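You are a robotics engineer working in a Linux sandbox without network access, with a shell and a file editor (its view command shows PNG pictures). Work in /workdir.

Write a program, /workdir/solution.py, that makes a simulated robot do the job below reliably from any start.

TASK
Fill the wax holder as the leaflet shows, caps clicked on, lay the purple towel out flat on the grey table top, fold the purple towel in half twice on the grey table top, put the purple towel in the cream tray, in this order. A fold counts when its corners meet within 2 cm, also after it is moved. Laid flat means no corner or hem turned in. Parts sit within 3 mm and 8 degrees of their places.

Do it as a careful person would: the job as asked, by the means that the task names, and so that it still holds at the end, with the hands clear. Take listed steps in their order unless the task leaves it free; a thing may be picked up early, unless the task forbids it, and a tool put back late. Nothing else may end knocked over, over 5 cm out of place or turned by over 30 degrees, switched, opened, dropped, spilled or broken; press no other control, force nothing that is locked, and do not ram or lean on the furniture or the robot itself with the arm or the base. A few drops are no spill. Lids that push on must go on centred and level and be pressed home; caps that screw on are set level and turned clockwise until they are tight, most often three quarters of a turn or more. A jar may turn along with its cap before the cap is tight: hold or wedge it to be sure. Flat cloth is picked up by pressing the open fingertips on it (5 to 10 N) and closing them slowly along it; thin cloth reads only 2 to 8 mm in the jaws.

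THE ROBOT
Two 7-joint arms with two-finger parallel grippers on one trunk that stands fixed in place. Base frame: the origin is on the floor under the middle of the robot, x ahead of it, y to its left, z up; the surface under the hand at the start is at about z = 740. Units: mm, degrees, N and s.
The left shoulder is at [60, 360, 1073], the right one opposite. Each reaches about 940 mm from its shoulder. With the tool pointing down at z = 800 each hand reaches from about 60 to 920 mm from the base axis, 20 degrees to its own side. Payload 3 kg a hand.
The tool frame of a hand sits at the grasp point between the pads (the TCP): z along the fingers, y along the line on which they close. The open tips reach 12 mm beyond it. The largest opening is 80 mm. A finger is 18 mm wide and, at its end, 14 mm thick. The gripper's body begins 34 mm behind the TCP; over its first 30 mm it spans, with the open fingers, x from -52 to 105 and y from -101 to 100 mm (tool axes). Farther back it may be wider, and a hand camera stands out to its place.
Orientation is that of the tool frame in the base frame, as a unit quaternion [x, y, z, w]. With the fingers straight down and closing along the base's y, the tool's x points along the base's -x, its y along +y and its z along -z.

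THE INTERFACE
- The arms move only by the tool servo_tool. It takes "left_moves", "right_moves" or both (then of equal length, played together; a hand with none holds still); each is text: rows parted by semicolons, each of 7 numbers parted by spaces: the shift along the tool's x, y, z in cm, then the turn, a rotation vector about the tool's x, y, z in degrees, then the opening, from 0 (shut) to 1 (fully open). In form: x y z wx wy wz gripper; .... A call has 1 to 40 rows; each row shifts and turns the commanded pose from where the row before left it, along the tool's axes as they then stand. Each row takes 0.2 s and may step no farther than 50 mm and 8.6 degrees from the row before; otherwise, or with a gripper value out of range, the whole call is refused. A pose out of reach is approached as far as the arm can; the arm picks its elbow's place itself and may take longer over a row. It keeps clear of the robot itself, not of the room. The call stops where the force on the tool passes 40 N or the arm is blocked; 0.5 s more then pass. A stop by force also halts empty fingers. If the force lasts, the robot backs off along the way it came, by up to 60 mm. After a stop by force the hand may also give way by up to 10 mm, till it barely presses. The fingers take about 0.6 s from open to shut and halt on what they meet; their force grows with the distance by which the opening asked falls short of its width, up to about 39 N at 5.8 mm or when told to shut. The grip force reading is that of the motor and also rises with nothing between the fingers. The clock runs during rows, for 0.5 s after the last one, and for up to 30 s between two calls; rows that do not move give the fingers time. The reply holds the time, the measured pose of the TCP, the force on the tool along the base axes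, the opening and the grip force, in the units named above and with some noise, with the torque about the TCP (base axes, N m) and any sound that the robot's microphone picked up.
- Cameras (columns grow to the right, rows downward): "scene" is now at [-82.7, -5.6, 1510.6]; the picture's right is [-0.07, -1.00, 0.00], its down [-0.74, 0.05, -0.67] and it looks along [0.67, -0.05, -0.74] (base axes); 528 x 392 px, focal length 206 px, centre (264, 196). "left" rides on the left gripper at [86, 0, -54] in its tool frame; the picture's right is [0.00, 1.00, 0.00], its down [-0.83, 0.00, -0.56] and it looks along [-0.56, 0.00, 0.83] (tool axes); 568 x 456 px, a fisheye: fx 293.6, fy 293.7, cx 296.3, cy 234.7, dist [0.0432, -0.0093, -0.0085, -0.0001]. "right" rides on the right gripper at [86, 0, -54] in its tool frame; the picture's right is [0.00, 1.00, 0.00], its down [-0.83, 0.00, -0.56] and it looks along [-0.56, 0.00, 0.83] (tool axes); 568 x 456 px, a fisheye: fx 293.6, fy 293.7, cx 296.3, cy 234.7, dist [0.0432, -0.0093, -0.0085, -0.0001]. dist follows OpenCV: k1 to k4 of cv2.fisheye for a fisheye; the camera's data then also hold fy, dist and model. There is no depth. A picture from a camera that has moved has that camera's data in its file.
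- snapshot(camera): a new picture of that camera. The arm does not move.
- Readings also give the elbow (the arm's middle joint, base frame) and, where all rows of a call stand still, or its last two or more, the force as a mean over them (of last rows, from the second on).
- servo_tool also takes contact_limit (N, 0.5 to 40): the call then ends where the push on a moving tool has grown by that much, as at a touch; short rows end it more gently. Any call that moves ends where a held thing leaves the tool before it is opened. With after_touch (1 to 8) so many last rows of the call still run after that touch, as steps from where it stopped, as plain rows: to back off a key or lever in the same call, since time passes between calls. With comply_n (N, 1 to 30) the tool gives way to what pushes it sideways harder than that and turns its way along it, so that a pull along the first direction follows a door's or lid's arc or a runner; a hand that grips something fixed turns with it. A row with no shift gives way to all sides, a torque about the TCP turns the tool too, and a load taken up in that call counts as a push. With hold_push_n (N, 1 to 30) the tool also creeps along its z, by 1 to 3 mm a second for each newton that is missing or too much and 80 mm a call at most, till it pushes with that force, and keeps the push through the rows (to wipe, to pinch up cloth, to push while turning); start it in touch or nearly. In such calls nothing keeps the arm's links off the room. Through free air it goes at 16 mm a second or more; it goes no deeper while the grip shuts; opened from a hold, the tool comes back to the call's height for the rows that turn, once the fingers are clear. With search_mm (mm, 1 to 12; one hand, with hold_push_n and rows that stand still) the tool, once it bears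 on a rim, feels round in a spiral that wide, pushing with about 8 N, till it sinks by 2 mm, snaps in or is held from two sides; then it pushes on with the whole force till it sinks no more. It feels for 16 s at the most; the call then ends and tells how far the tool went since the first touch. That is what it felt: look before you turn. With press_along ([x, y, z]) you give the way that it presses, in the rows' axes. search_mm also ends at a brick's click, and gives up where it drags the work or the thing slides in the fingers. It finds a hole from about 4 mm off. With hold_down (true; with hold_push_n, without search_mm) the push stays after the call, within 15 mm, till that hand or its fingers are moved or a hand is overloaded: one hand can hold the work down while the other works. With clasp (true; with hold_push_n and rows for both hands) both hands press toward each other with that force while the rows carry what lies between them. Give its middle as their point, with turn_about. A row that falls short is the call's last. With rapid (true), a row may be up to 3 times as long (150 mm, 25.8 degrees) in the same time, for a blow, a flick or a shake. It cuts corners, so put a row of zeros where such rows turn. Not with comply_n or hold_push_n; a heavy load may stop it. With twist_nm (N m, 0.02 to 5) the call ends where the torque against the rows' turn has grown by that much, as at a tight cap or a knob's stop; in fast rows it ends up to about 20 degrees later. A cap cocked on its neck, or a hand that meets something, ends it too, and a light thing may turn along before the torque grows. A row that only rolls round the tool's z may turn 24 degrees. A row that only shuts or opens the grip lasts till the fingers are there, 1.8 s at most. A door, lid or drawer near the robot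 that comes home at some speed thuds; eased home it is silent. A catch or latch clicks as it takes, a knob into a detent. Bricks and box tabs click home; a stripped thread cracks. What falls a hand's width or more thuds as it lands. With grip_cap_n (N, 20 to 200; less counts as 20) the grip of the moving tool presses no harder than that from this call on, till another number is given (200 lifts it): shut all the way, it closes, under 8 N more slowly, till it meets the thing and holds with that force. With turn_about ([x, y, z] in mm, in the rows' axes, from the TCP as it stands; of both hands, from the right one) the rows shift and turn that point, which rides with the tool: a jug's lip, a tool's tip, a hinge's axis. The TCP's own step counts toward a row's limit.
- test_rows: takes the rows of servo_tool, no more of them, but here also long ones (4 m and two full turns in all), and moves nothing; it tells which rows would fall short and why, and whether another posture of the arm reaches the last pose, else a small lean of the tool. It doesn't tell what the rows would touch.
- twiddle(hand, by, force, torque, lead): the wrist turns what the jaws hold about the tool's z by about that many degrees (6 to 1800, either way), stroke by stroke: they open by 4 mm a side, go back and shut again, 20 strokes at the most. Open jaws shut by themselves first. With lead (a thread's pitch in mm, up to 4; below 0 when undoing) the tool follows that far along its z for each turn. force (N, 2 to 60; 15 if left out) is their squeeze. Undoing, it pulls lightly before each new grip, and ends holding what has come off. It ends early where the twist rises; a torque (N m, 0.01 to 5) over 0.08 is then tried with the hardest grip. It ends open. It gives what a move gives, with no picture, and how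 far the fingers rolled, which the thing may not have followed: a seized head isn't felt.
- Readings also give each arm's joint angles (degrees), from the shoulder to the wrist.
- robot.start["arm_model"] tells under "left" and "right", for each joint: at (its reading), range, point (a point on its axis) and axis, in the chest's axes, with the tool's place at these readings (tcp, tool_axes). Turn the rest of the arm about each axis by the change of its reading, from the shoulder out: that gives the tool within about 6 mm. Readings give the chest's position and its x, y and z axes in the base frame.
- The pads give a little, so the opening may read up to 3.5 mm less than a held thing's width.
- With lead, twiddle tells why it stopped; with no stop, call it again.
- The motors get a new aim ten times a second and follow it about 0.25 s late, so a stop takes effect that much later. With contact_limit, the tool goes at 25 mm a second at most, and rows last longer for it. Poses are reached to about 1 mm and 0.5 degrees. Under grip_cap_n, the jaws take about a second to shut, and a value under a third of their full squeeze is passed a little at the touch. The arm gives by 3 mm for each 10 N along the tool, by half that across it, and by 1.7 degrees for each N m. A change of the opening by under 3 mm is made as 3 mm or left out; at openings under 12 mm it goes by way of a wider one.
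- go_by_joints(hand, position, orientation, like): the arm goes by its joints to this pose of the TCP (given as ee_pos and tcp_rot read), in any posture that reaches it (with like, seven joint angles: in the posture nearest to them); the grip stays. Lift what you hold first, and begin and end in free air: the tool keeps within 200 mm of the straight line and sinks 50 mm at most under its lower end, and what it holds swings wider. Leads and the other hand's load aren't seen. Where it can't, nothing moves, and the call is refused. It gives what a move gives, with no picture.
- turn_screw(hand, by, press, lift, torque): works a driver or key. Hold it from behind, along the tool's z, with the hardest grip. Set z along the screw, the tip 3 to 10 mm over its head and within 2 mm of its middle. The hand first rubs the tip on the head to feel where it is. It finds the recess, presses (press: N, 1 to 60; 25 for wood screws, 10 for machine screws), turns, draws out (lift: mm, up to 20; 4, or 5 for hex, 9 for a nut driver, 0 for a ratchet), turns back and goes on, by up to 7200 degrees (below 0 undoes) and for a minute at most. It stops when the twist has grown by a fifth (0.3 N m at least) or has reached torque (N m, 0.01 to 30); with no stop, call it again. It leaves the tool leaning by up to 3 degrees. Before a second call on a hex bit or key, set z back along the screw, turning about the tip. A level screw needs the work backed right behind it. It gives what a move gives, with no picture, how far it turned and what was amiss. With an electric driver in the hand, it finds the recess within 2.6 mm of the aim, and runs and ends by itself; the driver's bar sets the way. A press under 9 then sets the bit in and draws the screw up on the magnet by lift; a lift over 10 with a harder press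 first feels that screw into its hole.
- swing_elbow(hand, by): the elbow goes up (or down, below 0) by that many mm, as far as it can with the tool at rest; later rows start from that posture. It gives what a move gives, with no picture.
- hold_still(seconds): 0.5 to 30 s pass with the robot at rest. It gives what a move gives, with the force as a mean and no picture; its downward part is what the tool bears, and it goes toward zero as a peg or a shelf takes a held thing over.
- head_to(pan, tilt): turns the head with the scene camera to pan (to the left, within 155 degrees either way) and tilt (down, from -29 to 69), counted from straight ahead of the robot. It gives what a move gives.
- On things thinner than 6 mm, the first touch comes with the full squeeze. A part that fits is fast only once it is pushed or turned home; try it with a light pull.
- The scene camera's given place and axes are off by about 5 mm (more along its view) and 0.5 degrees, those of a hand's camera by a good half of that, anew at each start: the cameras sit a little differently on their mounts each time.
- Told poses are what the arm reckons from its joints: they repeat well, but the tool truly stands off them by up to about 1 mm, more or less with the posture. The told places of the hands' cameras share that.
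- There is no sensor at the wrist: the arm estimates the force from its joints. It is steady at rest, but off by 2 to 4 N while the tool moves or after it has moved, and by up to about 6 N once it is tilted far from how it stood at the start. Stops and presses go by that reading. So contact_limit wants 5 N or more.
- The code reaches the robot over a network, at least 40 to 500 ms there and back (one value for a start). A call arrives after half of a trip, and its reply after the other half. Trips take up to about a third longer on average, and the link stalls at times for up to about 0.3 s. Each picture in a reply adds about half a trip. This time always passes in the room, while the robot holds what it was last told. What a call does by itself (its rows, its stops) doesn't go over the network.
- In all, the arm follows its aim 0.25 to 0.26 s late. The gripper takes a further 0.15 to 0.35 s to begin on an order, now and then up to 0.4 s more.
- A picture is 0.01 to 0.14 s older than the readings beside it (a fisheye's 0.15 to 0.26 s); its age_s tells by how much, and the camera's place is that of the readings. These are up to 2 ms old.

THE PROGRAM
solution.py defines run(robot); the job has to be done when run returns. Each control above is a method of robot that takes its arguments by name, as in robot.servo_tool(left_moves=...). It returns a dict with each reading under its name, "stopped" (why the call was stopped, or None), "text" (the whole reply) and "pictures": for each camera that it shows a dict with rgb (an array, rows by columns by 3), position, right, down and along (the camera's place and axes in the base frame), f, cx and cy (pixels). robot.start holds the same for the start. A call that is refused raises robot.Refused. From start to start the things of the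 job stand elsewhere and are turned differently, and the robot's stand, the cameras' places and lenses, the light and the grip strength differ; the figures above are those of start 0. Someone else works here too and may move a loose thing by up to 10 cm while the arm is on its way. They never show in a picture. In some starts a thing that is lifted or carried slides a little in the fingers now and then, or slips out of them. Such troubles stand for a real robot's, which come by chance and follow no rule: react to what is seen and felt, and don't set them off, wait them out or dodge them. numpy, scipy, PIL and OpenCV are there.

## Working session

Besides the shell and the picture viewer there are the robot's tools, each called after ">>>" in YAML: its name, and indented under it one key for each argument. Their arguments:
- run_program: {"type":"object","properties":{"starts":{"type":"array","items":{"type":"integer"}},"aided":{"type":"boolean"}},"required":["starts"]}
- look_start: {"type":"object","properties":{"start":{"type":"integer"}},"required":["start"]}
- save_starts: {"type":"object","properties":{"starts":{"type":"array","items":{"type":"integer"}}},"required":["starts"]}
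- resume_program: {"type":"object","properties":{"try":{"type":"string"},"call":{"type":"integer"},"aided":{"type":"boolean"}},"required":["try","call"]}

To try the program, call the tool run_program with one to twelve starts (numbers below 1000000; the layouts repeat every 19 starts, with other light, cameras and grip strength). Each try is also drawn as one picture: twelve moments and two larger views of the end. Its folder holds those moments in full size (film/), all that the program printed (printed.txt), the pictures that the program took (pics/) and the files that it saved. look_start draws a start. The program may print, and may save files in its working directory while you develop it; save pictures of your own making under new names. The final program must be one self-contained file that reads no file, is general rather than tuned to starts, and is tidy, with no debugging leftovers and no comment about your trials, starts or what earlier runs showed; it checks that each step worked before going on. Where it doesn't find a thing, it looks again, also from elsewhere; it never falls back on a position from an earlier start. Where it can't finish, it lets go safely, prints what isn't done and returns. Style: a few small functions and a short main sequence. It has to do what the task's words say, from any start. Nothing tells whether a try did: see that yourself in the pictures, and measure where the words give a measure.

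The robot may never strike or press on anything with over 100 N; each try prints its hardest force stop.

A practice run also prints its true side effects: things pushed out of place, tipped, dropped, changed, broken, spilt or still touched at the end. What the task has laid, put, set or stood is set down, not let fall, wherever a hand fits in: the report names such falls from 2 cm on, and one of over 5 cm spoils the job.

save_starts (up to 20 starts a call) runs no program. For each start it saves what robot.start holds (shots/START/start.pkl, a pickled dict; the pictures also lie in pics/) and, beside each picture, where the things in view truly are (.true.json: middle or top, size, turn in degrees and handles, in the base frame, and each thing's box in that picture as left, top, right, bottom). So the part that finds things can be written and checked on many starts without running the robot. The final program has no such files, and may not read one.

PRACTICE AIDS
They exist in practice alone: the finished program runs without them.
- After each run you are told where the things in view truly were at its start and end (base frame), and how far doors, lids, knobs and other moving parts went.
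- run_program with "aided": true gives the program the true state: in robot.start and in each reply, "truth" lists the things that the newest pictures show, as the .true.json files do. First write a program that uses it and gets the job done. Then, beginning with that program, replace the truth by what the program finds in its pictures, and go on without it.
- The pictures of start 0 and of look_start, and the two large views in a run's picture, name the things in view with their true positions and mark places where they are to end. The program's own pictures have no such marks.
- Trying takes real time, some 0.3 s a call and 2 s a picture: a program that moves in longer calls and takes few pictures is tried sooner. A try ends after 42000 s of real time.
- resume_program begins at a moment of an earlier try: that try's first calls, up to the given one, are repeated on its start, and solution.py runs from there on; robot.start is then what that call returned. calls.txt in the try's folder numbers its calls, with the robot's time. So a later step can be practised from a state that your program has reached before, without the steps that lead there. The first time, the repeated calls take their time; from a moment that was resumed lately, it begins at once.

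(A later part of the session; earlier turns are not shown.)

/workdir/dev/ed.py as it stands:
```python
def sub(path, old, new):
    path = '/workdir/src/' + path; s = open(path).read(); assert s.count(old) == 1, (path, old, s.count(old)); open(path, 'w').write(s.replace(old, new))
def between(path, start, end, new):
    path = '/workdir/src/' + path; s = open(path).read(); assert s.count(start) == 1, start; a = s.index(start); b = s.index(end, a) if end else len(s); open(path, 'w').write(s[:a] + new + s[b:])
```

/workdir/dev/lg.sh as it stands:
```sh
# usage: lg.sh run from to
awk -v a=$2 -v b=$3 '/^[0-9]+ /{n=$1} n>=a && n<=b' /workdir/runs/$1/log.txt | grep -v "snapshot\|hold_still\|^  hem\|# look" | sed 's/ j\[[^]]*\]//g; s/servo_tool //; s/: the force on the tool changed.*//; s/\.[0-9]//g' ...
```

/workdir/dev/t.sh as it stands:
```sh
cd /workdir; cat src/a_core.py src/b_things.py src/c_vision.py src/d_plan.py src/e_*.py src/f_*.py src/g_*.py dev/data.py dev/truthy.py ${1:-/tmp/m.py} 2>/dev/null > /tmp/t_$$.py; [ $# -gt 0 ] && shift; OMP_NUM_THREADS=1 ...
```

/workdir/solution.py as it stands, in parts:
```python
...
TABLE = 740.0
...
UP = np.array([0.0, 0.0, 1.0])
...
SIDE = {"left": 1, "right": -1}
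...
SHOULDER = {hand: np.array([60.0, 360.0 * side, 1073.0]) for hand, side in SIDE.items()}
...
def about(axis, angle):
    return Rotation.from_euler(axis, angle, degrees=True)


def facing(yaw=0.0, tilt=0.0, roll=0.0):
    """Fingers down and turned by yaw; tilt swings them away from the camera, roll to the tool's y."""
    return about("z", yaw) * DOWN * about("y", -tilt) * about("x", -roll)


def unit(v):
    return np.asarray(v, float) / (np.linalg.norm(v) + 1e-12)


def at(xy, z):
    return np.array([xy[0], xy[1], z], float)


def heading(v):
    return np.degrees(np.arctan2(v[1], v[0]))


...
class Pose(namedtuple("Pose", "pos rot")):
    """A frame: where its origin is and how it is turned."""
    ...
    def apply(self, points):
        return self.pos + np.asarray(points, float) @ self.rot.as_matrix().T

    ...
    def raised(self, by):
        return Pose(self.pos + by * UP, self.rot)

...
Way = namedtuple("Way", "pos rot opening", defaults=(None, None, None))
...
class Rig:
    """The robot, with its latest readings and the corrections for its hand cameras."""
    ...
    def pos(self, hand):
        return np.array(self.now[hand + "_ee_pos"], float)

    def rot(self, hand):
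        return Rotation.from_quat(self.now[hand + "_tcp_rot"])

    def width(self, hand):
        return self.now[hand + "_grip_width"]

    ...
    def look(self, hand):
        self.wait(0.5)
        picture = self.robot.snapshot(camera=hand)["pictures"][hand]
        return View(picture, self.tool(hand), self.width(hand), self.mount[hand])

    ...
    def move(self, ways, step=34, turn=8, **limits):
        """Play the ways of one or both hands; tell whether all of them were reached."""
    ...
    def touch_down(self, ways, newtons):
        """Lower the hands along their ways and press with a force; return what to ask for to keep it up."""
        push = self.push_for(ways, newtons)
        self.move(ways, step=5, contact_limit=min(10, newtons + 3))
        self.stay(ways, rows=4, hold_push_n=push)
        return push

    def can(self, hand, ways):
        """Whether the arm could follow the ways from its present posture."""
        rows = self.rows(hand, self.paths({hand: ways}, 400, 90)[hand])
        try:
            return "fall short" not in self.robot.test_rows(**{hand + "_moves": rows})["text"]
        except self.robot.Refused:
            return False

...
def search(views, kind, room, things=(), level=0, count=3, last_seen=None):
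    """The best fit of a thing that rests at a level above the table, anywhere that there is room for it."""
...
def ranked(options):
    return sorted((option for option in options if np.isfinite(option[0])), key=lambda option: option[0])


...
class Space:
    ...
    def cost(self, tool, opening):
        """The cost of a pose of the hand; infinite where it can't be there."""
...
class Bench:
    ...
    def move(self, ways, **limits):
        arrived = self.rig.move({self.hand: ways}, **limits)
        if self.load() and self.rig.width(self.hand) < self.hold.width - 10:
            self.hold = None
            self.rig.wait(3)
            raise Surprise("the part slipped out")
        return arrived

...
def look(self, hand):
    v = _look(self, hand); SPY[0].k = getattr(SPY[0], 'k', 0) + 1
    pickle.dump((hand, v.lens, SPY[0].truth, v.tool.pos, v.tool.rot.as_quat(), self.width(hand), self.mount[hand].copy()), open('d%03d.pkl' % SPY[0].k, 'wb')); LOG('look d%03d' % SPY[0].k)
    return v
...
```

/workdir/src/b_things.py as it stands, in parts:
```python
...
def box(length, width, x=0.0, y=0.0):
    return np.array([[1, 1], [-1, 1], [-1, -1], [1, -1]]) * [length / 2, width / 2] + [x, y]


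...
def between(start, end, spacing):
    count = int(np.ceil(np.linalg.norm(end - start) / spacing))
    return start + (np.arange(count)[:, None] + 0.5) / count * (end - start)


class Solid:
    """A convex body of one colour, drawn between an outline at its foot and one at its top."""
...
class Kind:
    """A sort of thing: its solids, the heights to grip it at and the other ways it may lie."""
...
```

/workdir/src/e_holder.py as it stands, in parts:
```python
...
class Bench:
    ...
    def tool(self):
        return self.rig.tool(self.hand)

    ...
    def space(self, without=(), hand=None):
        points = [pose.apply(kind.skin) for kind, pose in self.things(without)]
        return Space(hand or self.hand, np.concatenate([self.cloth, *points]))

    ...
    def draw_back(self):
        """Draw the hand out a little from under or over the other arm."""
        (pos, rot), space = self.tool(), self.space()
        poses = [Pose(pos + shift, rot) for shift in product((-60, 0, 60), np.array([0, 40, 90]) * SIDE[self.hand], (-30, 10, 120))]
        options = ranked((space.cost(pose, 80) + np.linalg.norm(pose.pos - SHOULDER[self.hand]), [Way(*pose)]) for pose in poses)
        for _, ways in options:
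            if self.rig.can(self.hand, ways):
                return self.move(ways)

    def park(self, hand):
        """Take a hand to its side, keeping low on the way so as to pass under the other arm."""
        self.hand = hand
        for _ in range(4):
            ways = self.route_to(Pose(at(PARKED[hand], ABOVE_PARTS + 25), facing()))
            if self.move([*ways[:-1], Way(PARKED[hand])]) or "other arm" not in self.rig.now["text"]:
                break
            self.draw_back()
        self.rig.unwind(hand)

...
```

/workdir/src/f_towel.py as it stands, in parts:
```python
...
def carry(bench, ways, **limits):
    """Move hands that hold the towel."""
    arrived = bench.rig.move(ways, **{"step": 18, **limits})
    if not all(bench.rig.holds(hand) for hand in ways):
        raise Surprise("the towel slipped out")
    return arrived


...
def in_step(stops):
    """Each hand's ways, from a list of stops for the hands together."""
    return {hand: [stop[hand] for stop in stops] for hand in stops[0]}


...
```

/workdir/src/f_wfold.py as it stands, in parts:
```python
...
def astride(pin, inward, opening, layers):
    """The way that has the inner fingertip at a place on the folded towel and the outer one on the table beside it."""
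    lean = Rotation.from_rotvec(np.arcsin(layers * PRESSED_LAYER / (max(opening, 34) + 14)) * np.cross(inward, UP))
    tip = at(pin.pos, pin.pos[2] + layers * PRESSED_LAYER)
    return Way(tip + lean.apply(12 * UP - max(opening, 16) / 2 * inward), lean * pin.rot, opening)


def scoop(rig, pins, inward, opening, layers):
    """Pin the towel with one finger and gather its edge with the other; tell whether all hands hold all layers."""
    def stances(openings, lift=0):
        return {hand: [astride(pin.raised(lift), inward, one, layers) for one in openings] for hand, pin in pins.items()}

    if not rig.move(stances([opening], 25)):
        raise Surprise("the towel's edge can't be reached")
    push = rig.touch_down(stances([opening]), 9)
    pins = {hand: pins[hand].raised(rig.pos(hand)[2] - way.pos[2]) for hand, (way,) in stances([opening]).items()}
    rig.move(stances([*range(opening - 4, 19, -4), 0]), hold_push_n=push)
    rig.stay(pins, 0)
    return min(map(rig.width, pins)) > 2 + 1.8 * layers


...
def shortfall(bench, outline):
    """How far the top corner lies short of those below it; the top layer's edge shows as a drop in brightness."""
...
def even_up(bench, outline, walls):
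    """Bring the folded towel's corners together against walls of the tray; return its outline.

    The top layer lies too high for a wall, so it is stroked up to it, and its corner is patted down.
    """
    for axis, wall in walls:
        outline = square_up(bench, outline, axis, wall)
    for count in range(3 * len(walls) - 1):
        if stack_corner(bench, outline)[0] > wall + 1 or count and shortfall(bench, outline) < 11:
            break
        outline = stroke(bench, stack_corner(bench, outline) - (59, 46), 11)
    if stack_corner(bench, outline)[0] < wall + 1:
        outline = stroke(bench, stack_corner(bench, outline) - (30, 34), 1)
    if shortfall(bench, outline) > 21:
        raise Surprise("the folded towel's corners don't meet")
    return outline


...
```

```bash
cd /workdir && PYTHONPATH=dev python3 - <<'E'
from ed import *
sub('f_wfold.py', 'range(3 * len(walls) - 1)', 'range(len(walls) + 1)'); sub('f_wfold.py', 'shortfall(bench, outline) > 21', 'shortfall(bench, outline) > 18')
E
grep -n "def resumed" -A12 dev/tw.py | cut -c1-220; W=200 sh dev/lg.sh 123_start450 369 375
cat > dev/x31.py <<'E'
import re
def run(robot):
    rig = Rig(robot); rig.opening = {h: 56 for h in SIDE}
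    inward = unit(at(rig.rot('right').apply([0, 1, 0]), 0)); inward *= np.sign(inward[0]); turn = about('z', heading(inward))
    base = {h: Pose(at(rig.pos(h), TABLE) + 28 * inward, turn * facing(-90 * s, 3)) for h, s in SIDE.items()}
    def one(newtons=9, layers=2, du=4, tilt=0, hands=('left', 'right'), hold=True):
        pins = {h: Pose(base[h].pos, base[h].rot * about('y', -tilt)) for h in hands}
        def stances(openings, lift=0): return {h: [astride(p.raised(lift), inward, o, layers) for o in openings] for h, p in pins.items()}
        rig.move(stances([56], 12)); push = rig.touch_down(stances([56]), newtons)
        pins = {h: pins[h].raised(rig.pos(h)[2] - w.pos[2]) for h, (w,) in stances([56]).items()}
        rig.move(stances(range(56 - du, 19, -du)), **({'hold_push_n': push} if hold else {}))
        m = re.search(r'row (\d+) \((\w).*? at (\d+) N', rig.now['text']); r = '%s%s:%s' % (m.group(2), m.group(1), m.group(3)) if m else '-'
        push = max(1, push - newtons + 4)
        rig.move({h: [Way(rig.pos(h) + by * inward, opening=min(60, rig.width(h) + 2 * by)) for by in range(2, 23, 4)] for h in hands}, hold_push_n=push)
        rig.move({h: [Way(rig.pos(h) + 15 * UP)] for h in hands})
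        return r
    V = {'now': {}, '6N': dict(newtons=6), 'nohold': dict(hold=False), 'flat': dict(layers=1.4), 'tilt0': dict(tilt=-3)}
    R = {k: [] for k in V}
    for i in range(7):
        for k, v in V.items(): R[k].append(one(**v))
    for k in R: print(k, *R[k])
    rig.look('right')
E
cat src/*.py dev/x31.py > solution.py; python3 -c "import solution"
```

```text
20:def resumed(robot, folder=None):
21-    import glob
22-    folder = folder or sorted(glob.glob('../*_start%d/state.pkl' % start_no()))[0].split('/')[1]
23-    SPY.append(Spy(robot)); rig = Rig(SPY[0]); bench = Bench(rig)
24-    st = pickle.load(open('../%s/state.pkl' % folder, 'rb'))
25-    P = lambda p: None if p is None else Pose(p[0], Rotation.from_quat(p[1]))
26-    bench.corner = np.array([st[0], 600.]) if np.ndim(st[0]) == 0 else st[0]
27-    bench.holder, bench.leaflet, bench.tray = map(P, st[1:4]); rig.mount.update(st[4])
28-    for p in bench.parts: p.placed = p.snapped = True
29-    bench.towel = np.array([bench.corner[0] + 190, bench.tray.pos[1] + 340])
30-    bench.place = towel_place(bench)
31-    return bench
32-
   #   hem [[435,15],[438,-191]] own [[733,22,750],[453,14,749],[436,14,743],[720,25,743]]
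370 {} | l n3 [451,-11,781] F[1,-2,1] w56/0 | r n3 [450,-144,781] F[-0,-0,1] w55/0 t630 []
371 {'contact_limit': 10} | l n5 [451,-10,757] F[0,-0,3] w56/0 | r n5 [451,-144,756] F[-1,-0,4] w55/0 t631 []
372 {'hold_push_n': 10} | l n4 [451,-10,757] F[0,0,9] w56/0 | r n4 [451,-144,756] F[-2,-2,11] w55/0 t633 []
373 {'hold_push_n': 10} | l n10 [454,-10,757] F[1,-1,3] w37/1 | r n10 [454,-144,757] F[-1,-0,2] w36/0 t634 ['stopped in row 4 (right hand): the force on the tool passed its limit at 58 N (the readings
374 {} | l n1 [454,-10,758] F[2,-1,4] w5/24 | r n1 [454,-144,757] F[0,-0,3] w14/31 t636 []
   # REL d076 [('[455,-11,758]', 5), ('[455,-145,758]', 14)]
375 {} | l n9 [455,-10,841] F[2,-1,0] w56/0 | r n9 [454,-144,841] F[-0,0,0] w56/0 t640 []
```

>>> resume_program:
  try: "123_start450"
  call: 370
  aided: true

```text
start 450: the program ran to its end; ended at 928 s after 212 calls; force stops 16, the hardest at 73 N; side effects: none; picture: runs/124_start450/film.png
truly, at the start (base frame, mm): wooden holder middle [492.0, 270.0, 757.0], turned -67.0 degrees; yellow wax cartridge middle [788.0, 397.0, 800.0], turned 38.0 degrees; pink wax cartridge middle [626.0, 200.0, 800.0], turned -89.0 degrees; green oil bottle middle [683.0, 386.0, 788.0], turned 30.0 degrees; blue talc shaker middle [759.0, 37.0, 780.0], turned -96.0 degrees; cartridge cap middle [618.0, 69.0, 753.0], turned 160.0 degrees; cartridge cap middle [684.0, 127.0, 753.0], turned -116.0 degrees; talc cap middle [700.0, 275.0, 748.0], turned 158.0 degrees; purple towel middle [587.0, -129.0, 770.0], its own corners [[518.0, -179.0, 743.0], [623.0, -124.0, 744.0], [696.0, -17.0, 757.0], [454.0, -90.0, 744.0]], 26% lying open; grey table top top [760.0, -100.0, 740.0], turned -90.0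 degrees; cream tray inside top [565.0, -435.0, 744.0], turned -90.0 degrees; cream tray middle [565.0, -435.0, 754.0], turned -90.0 degrees
truly, at the end (base frame, mm): wooden holder middle [492.0, 270.0, 757.0], turned -67.0 degrees; yellow wax cartridge middle [508.0, 316.0, 806.0], turned -67.0 degrees; pink wax cartridge middle [537.0, 250.0, 806.0], turned -67.0 degrees; green oil bottle middle [454.0, 294.0, 794.0], turned 89.0 degrees; blue talc shaker middle [483.0, 226.0, 786.0], turned 32.0 degrees; cartridge cap middle [537.0, 250.0, 859.0], turned 113.0 degrees; cartridge cap middle [508.0, 316.0, 859.0], turned -67.0 degrees; talc cap middle [483.0, 226.0, 825.0], turned -102.0 degrees; purple towel middle [614.0, -82.0, 753.0], its own corners [[734.0, 20.0, 750.0], [530.0, 15.0, 749.0], [513.0, 14.0, 743.0], [722.0, 23.0, 743.0]], 38% lying open; grey table top top [760.0, -100.0, 740.0], turned -90.0 degrees; cream tray inside top [565.0, -435.0, 744.0], turned -90.0 degrees; cream tray middle [565.0, -435.0, 754.0], turned -90.0 degrees
now r4:50 - r3:45 - r3:49 - r3:49
6N - - - - - - -
nohold - r4:50 r5:51 r3:45 r4:53 r5:49 r4:42
flat - - - r4:52 - - -
tilt0 r3:50 r6:57 r3:73 - - r3:43 r4:49
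```

```bash
cd /workdir && PYTHONPATH=dev python3 - <<'E'
from ed import *
sub('f_wfold.py', 'rig.touch_down(stances([opening]), 9)', 'rig.touch_down(stances([opening]), 3 + 1.5 * layers)')
E
cat src/*.py > solution.py; python3 -m pyflakes solution.py 2>&1 | head; python3 - <<'E'
import ast, re, collections
s = open('/workdir/solution.py').read(); t = ast.parse(s)
words = collections.Counter(re.findall(r'\w+', s))
names = [n.name for n in ast.walk(t) if isinstance(n, (ast.FunctionDef, ast.ClassDef))] + [x.id for n in t.body if isinstance(n, ast.Assign) for tt in n.targets for x in ast.walk(tt) if isinstance(x, ast.Name)]
print('unused', [n for n in names if words[n] < 2])
for f in ast.walk(t):
    if isinstance(f, ast.FunctionDef):
        st = {x.id for x in ast.walk(f) if isinstance(x, ast.Name) and isinstance(x.ctx, ast.Store)} | {a.arg for a in f.args.args}
        ld = {x.id for x in ast.walk(f) if isinstance(x, ast.Name) and isinstance(x.ctx, ast.Load)}
        if st - ld - {'_', 'self'}: print(f.name, st - ld - {'_'})
        if f.end_lineno - f.lineno > 22: print('long', f.name, f.end_lineno - f.lineno)
print('long lines', sum(len(l) > 130 for l in s.splitlines()), max(map(len, s.splitlines())), len(s.splitlines()))
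print([l.strip() for l in s.splitlines() if re.search(r'print\(|open\(|truth|pickle|start \d|trial|debug', l)])
E
sh dev/t.sh dev/dry.py 2>&1 | tail -3; sed -n 110,272p src/c_vision.py
```

```text
python3.13: No module named pyflakes
unused ['__mul__']
long fit 25
long guesses 32
long choose_corners 26
long lines 1 132 2054
['print("looking again:", surprise)', 'print("looking again:", surprise)', 'print("done")', 'print("%s; not done: %s" % (trouble, "; ".join(to_do)))']
dry ok 148
dry ok 148

def outline_in(view, solid, pose, things):
    """The marks on a solid's outline that a view shows, and the outward direction at each in the picture."""
    eye = pose.inv().apply(view.camera().pos)
    shown = solid.normals @ eye > solid.offsets
    if solid.colour in LIT_FROM_ABOVE:
        shown &= pose.rot.apply(solid.normals)[:, 2] > 0.3
    if solid.colour == "rim":
        shown &= solid.normals[:, 2] < -0.9
    first, second = shown[solid.faces].T
    chosen = np.flatnonzero(first != second)
    chosen = chosen[view.sees(pose.apply(solid.marks[chosen]), things)]
    marks, faces = solid.marks[chosen], solid.faces[chosen]
    one, other = solid.normals[faces[:, 0]], solid.normals[faces[:, 1]]
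    run = np.cross(one, other) * np.where(first[chosen], 1, -1)[:, None]
    along = view.project(pose.apply(marks + run)) - view.project(pose.apply(marks))
    return marks, along[:, ::-1] * [-1, 1] / np.linalg.norm(along, axis=1)[:, None]


def find_edges(view, colour, pixels, outward, reach):
    """Look along the outward directions for where a colour ends: how far off, and how plainly."""
    steps = np.arange(-reach - 2.5, reach + 2.6, 0.5)
    line = pixels[:, None] + steps[:, None] * outward[:, None]
    likeness = sample(view.likeness(colour), line)
    drop = (likeness[:, 1:-9] - likeness[:, 9:-1] + likeness[:, 3:-7] - likeness[:, 7:-3]) / 1.7
    drop = abs(drop) if colour == "shaded" else likeness[:, 5:-5] / 2 if colour == "rim" else drop
    best = (drop * (1 - 0.4 * (steps[5:-5] / reach) ** 2)).argmax(1)
    index = np.arange(len(best))
    window = sample(view.rgb, line)[index[:, None], best[:, None] + np.arange(11)]
    inside, outside = window[:, :2].mean(1, keepdims=True), window[:, -2:].mean(1, keepdims=True)
    share = ((window - outside) * (inside - outside)).sum(2) / (((inside - outside) ** 2).sum(2) + 1e-6)
    off = steps[best + 5] + (share.sum(1) / 2 - 2.75).clip(-2, 2) * (colour != "rim")
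    return off, (drop[index, best] / 0.4 - 0.25).clip(0, 1)


def matches(views, kind, pose, things, reach):
    """For each view and solid: its marks, their outward directions, the edges found and their weights."""
    found = []
    for view, solid in product(views, [solid for solid in kind.solids if solid.colour]):
        marks, outward = outline_in(view, solid, pose, [(kind, pose), *things])
        if len(marks):
            pixels = view.project(pose.apply(marks))
            off, weight = find_edges(view, solid.colour, pixels, outward, reach)
            found.append((view, marks, outward, pixels + off[:, None] * outward, weight))
    return found


def misses(found, pose, change=np.zeros(6)):
    return np.concatenate([((view.project(pose.apply(marks), change) - edges) * outward).sum(1)
                           for view, marks, outward, edges, _ in found])


class Fit(namedtuple("Fit", "pose score seen")):
    """The score is the share of a thing's visible outline that meets an edge; seen counts the marks on that outline."""

    def weight(self):
        return self.score * self.seen ** 0.4


def fit(views, kind, pose, things=(), slack=ON_TABLE, frame=None, reaches=(12, 8, 4, 2), calibrate=False):
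    """Draw a thing's pose to the edges in the views, within the slack along and about a frame's axes."""
    frame = frame or Pose(pose.apply(kind.middle), about("z", 0))
    slack = np.r_[slack, MOUNT_SLACK * calibrate]
    free, state, local = np.flatnonzero(slack), np.zeros(12), frame.inv() * pose

    def moved(by):
        return frame * nudge(by[:6]) * local

    for reach in reaches:
        found = matches(views, kind, moved(state), things, reach)
        if not found:
            return Fit(pose, 0.0, 0)
        plain = np.concatenate([match[-1] for match in found])
        miss = misses(found, moved(state), state[6:])
        slopes = np.array([misses(found, moved(state + step), (state + step)[6:]) - miss
                           for step in 0.1 * np.eye(12)[free]]).T / 0.1
        step, firmness = np.zeros(len(free)), 1 / slack[free] ** 2
        for spread in reach * np.array([1, 0.5, 0.25, 0.25]):
            weight = plain / (1 + ((miss + slopes @ step) / spread) ** 2) / max(spread, 1.5) ** 2
            step = -np.linalg.solve(slopes.T * weight @ slopes + np.diag(firmness),
                                    slopes.T * weight @ miss + firmness * state[free])
        state[free] += step
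    if calibrate:
        views[0].mount += state[6:]
    return Fit(moved(state), np.mean(plain * np.exp(-((miss + slopes @ step) / 1.6) ** 2)), len(plain))


def largest_patch(mask, grid):
    """The outline of the largest patch in a mask, as points of the mask's grid."""
    opened = cv2.morphologyEx(mask.astype(np.uint8), cv2.MORPH_OPEN, np.ones((3, 3)))
    outlines = cv2.findContours(opened, cv2.RETR_EXTERNAL, cv2.CHAIN_APPROX_NONE)[0]
    cells = max(outlines, key=cv2.contourArea, default=np.zeros((1, 1, 2), int))[:, 0]
    return grid[cells[:, 1], cells[:, 0]]


def table_corner(views):
    """The x of the table's near edge and the y of its left edge."""
    def first_step(grey):
        steps = [grey[i:i + 20].mean() / 2 + grey[i:i + 4].mean() - grey[i - 4:i].mean() for i in range(4, 130)]
        return 4 + int(np.argmax(steps))

    grey = evidence(views, "grey", 0)
    row = first_step(np.percentile(grey[:, abs(GRID[0, :, 1] - 230) < 300], 65, axis=1))
    return GRID[row, -1 - first_step(grey[row + 10:row + 80, ::-1].mean(0))] + [-CELL / 2, CELL / 2]


def guesses(views, kind, rest, room, count):
    """The likeliest poses of a thing that rests in a given way, where there is room for it."""
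    body = kind.solids[0]
    foot, top = np.percentile(rest.apply(body.corners)[:, 2] - TABLE, [0, 100])
    heights = [h for h in LEVELS if foot < h < top]
    if body.colour in ("white", "rim"):
        heights = heights[-1:] if top - foot < 50 else heights[:1]
    half = int(np.linalg.norm(rest.apply(kind.skin)[:, :2], axis=1).max() / CELL) + 4
    patch = np.stack(np.mgrid[-half:half + 1, -half:half + 1], -1) * CELL
    layers, upright = [evidence(views, body.colour, h) for h in heights], rest.tilt() < 1
    labelled = not (upright or kind.hollow)  # its label may lie on top and blur where it ends
    if labelled:
        layers = [np.maximum(layer, 2 * evidence(views, "white", h).clip(max=1) - 1) for layer, h in zip(layers, heights)]
    yaws = np.arange(-90, 90, 4 if half > 25 else 15)
    if kind is LEAFLET or kind.round and upright:
        yaws = np.arange(-20, 21, 2) if kind is LEAFLET else [0]
    scores = np.zeros((len(yaws), *GRID.shape[:2]), np.float32)
    for (i, yaw), (height, layer) in product(enumerate(yaws), zip(heights, layers)):
        points = np.dstack([patch, np.full(patch.shape[:2], TABLE + height)])
        shape = (body.depth((standing(0, 0, yaw, 0) * rest).inv().apply(points)) > 0).astype(np.uint8)
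        inner, outer = shape - cv2.erode(shape, np.ones((7, 7))), cv2.dilate(shape, np.ones((7, 7))) - shape
        if kind is LEAFLET:
            inner[half:], outer[half:] = 0, 0
        if body.colour == "rim":
            inner = cv2.morphologyEx(shape, cv2.MORPH_GRADIENT, np.ones((3, 3)))
            outer += shape - inner
        scores[i] += cv2.filter2D(layer, -1, inner / inner.sum() - outer / outer.sum()) / len(heights)
    best = scores.max(0) * (room > 0.45 * np.ptp(rest.apply(body.corners)[:, :2], axis=0).min())
    peaks = np.argwhere((best == ndimage.maximum_filter(best, 9)) & (best > max(0.08, best.max() / 3)))
    turns = (0, 180) if body.colour == "wood" or not upright else (0,) if len(yaws) != 12 else (0, 30, -30, 90)
    peaks = sorted(peaks, key=lambda peak: -best[tuple(peak)])[:count]
    for (i, j), turn, along in product(peaks, turns, (-18, 0, 18) if labelled else (0,)):
        yield standing(*GRID[i, j], yaws[scores[:, i, j].argmax()] + turn, 0) * rest * standing(0, 0, 0, along)


def room_on_table(corner, things):
    """For each cell of the grid, how far it is from the table's edges and from the things."""
    area = (abs(GRID - corner - TABLE_SIZE * [0.5, -0.5]) < TABLE_SIZE / 2 + 10).all(2).astype(np.uint8)
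    for kind, pose in things:
        cells = (pose.apply(kind.skin)[:, 1::-1] - GRID[0, 0, ::-1]) / CELL
        cv2.fillConvexPoly(area, cv2.convexHull(np.round(cells).astype(np.int32)), 0)
    return ndimage.distance_transform_edt(area).astype(np.float32) * CELL


def room_at(room, points):
    return sample(room, (points[..., 1::-1] - GRID[0, 0, ::-1]) / CELL)


def search(views, kind, room, things=(), level=0, count=3, last_seen=None):
    """The best fit of a thing that rests at a level above the table, anywhere that there is room for it."""
    poses = [pose for rest in kind.rests for pose in guesses(views, kind, rest.raised(level), room, count)]
    poses += [last_seen] * bool(last_seen)
    fits = [fit(views, kind, pose, things, reaches=(12, 8, 4)) for pose in poses]
    fits = [found for found in fits if found.seen >= 20 and room_at(room, found.pose.apply([kind.middle])) > 5]
    fits = [fit(views, kind, found.pose, things, reaches=(6, 3, 2)) for found in sorted(fits, key=Fit.weight)[-4:]]
    return max(fits, key=Fit.weight, default=Fit(None, 0.0, 0))
```

```bash
cd /workdir && awk 'length > 128 {print FILENAME": "FNR": "$0}' src/*.py
```

```text
src/b_things.py: 100: TRAY = Kind("tray", [Solid("white", box(275, 235), 0, 28), Solid(None, box(255, 215), 0, 28), Solid(None, box(235, 195), 0, 28)])
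src/e_holder.py: 81:         poses = [Pose(pos + shift, rot) for shift in product((-60, 0, 60), np.array([0, 40, 90]) * SIDE[self.hand], (-30, 10, 120))]
src/e_holder.py: 82:         options = ranked((space.cost(pose, 80) + np.linalg.norm(pose.pos - SHOULDER[self.hand]), [Way(*pose)]) for pose in poses)
src/f_towel.py: 301:     if carry(bench, in_step([lifted, half]), **{"contact_limit": 15} if close else {}) and carry(bench, in_step([ends])) and span:
```

```bash
cd /workdir && PYTHONPATH=dev python3 - <<'E'
from ed import *
sub('b_things.py', '''TRAY = Kind("tray", [Solid("white", box(275, 235), 0, 28), Solid(None, box(255, 215), 0, 28), Solid(None, box(235, 195), 0, 28)])''',
'''TRAY = Kind("tray", [Solid("white", box(275, 235), 0, 28), Solid(None, box(255, 215), 0, 28),
                     Solid(None, box(235, 195), 0, 28)])''')
between('e_holder.py', '        (pos, rot), space = self.tool(), self.space()', '    def park(', '''        (pos, rot), space, shoulder = self.tool(), self.space(), SHOULDER[self.hand]
        shifts = product((-60, 0, 60), np.array([0, 40, 90]) * SIDE[self.hand], (-30, 10, 120))
        poses = [Pose(pos + shift, rot) for shift in shifts]
        for _, pose in ranked((space.cost(pose, 80) + np.linalg.norm(pose.pos - shoulder), pose) for pose in poses):
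            if self.rig.can(self.hand, [Way(*pose)]):
                return self.move([Way(*pose)])

''')
sub('f_towel.py', '''    if carry(bench, in_step([lifted, half]), **{"contact_limit": 15} if close else {}) and carry(bench, in_step([ends])) and span:''',
'''    limits = {"contact_limit": 15} if close else {}
    if carry(bench, in_step([lifted, half]), **limits) and carry(bench, in_step([ends])) and span:''')
E
cat src/*.py > solution.py; python3 -c "import solution"; sh dev/t.sh dev/dry.py 2>&1 | tail -3; mkdir -p bak/src_125; cp src/*.py bak/src_125/; cp solution.py bak/solution_125.py
```

```text
dry ok 148
dry ok 148
```

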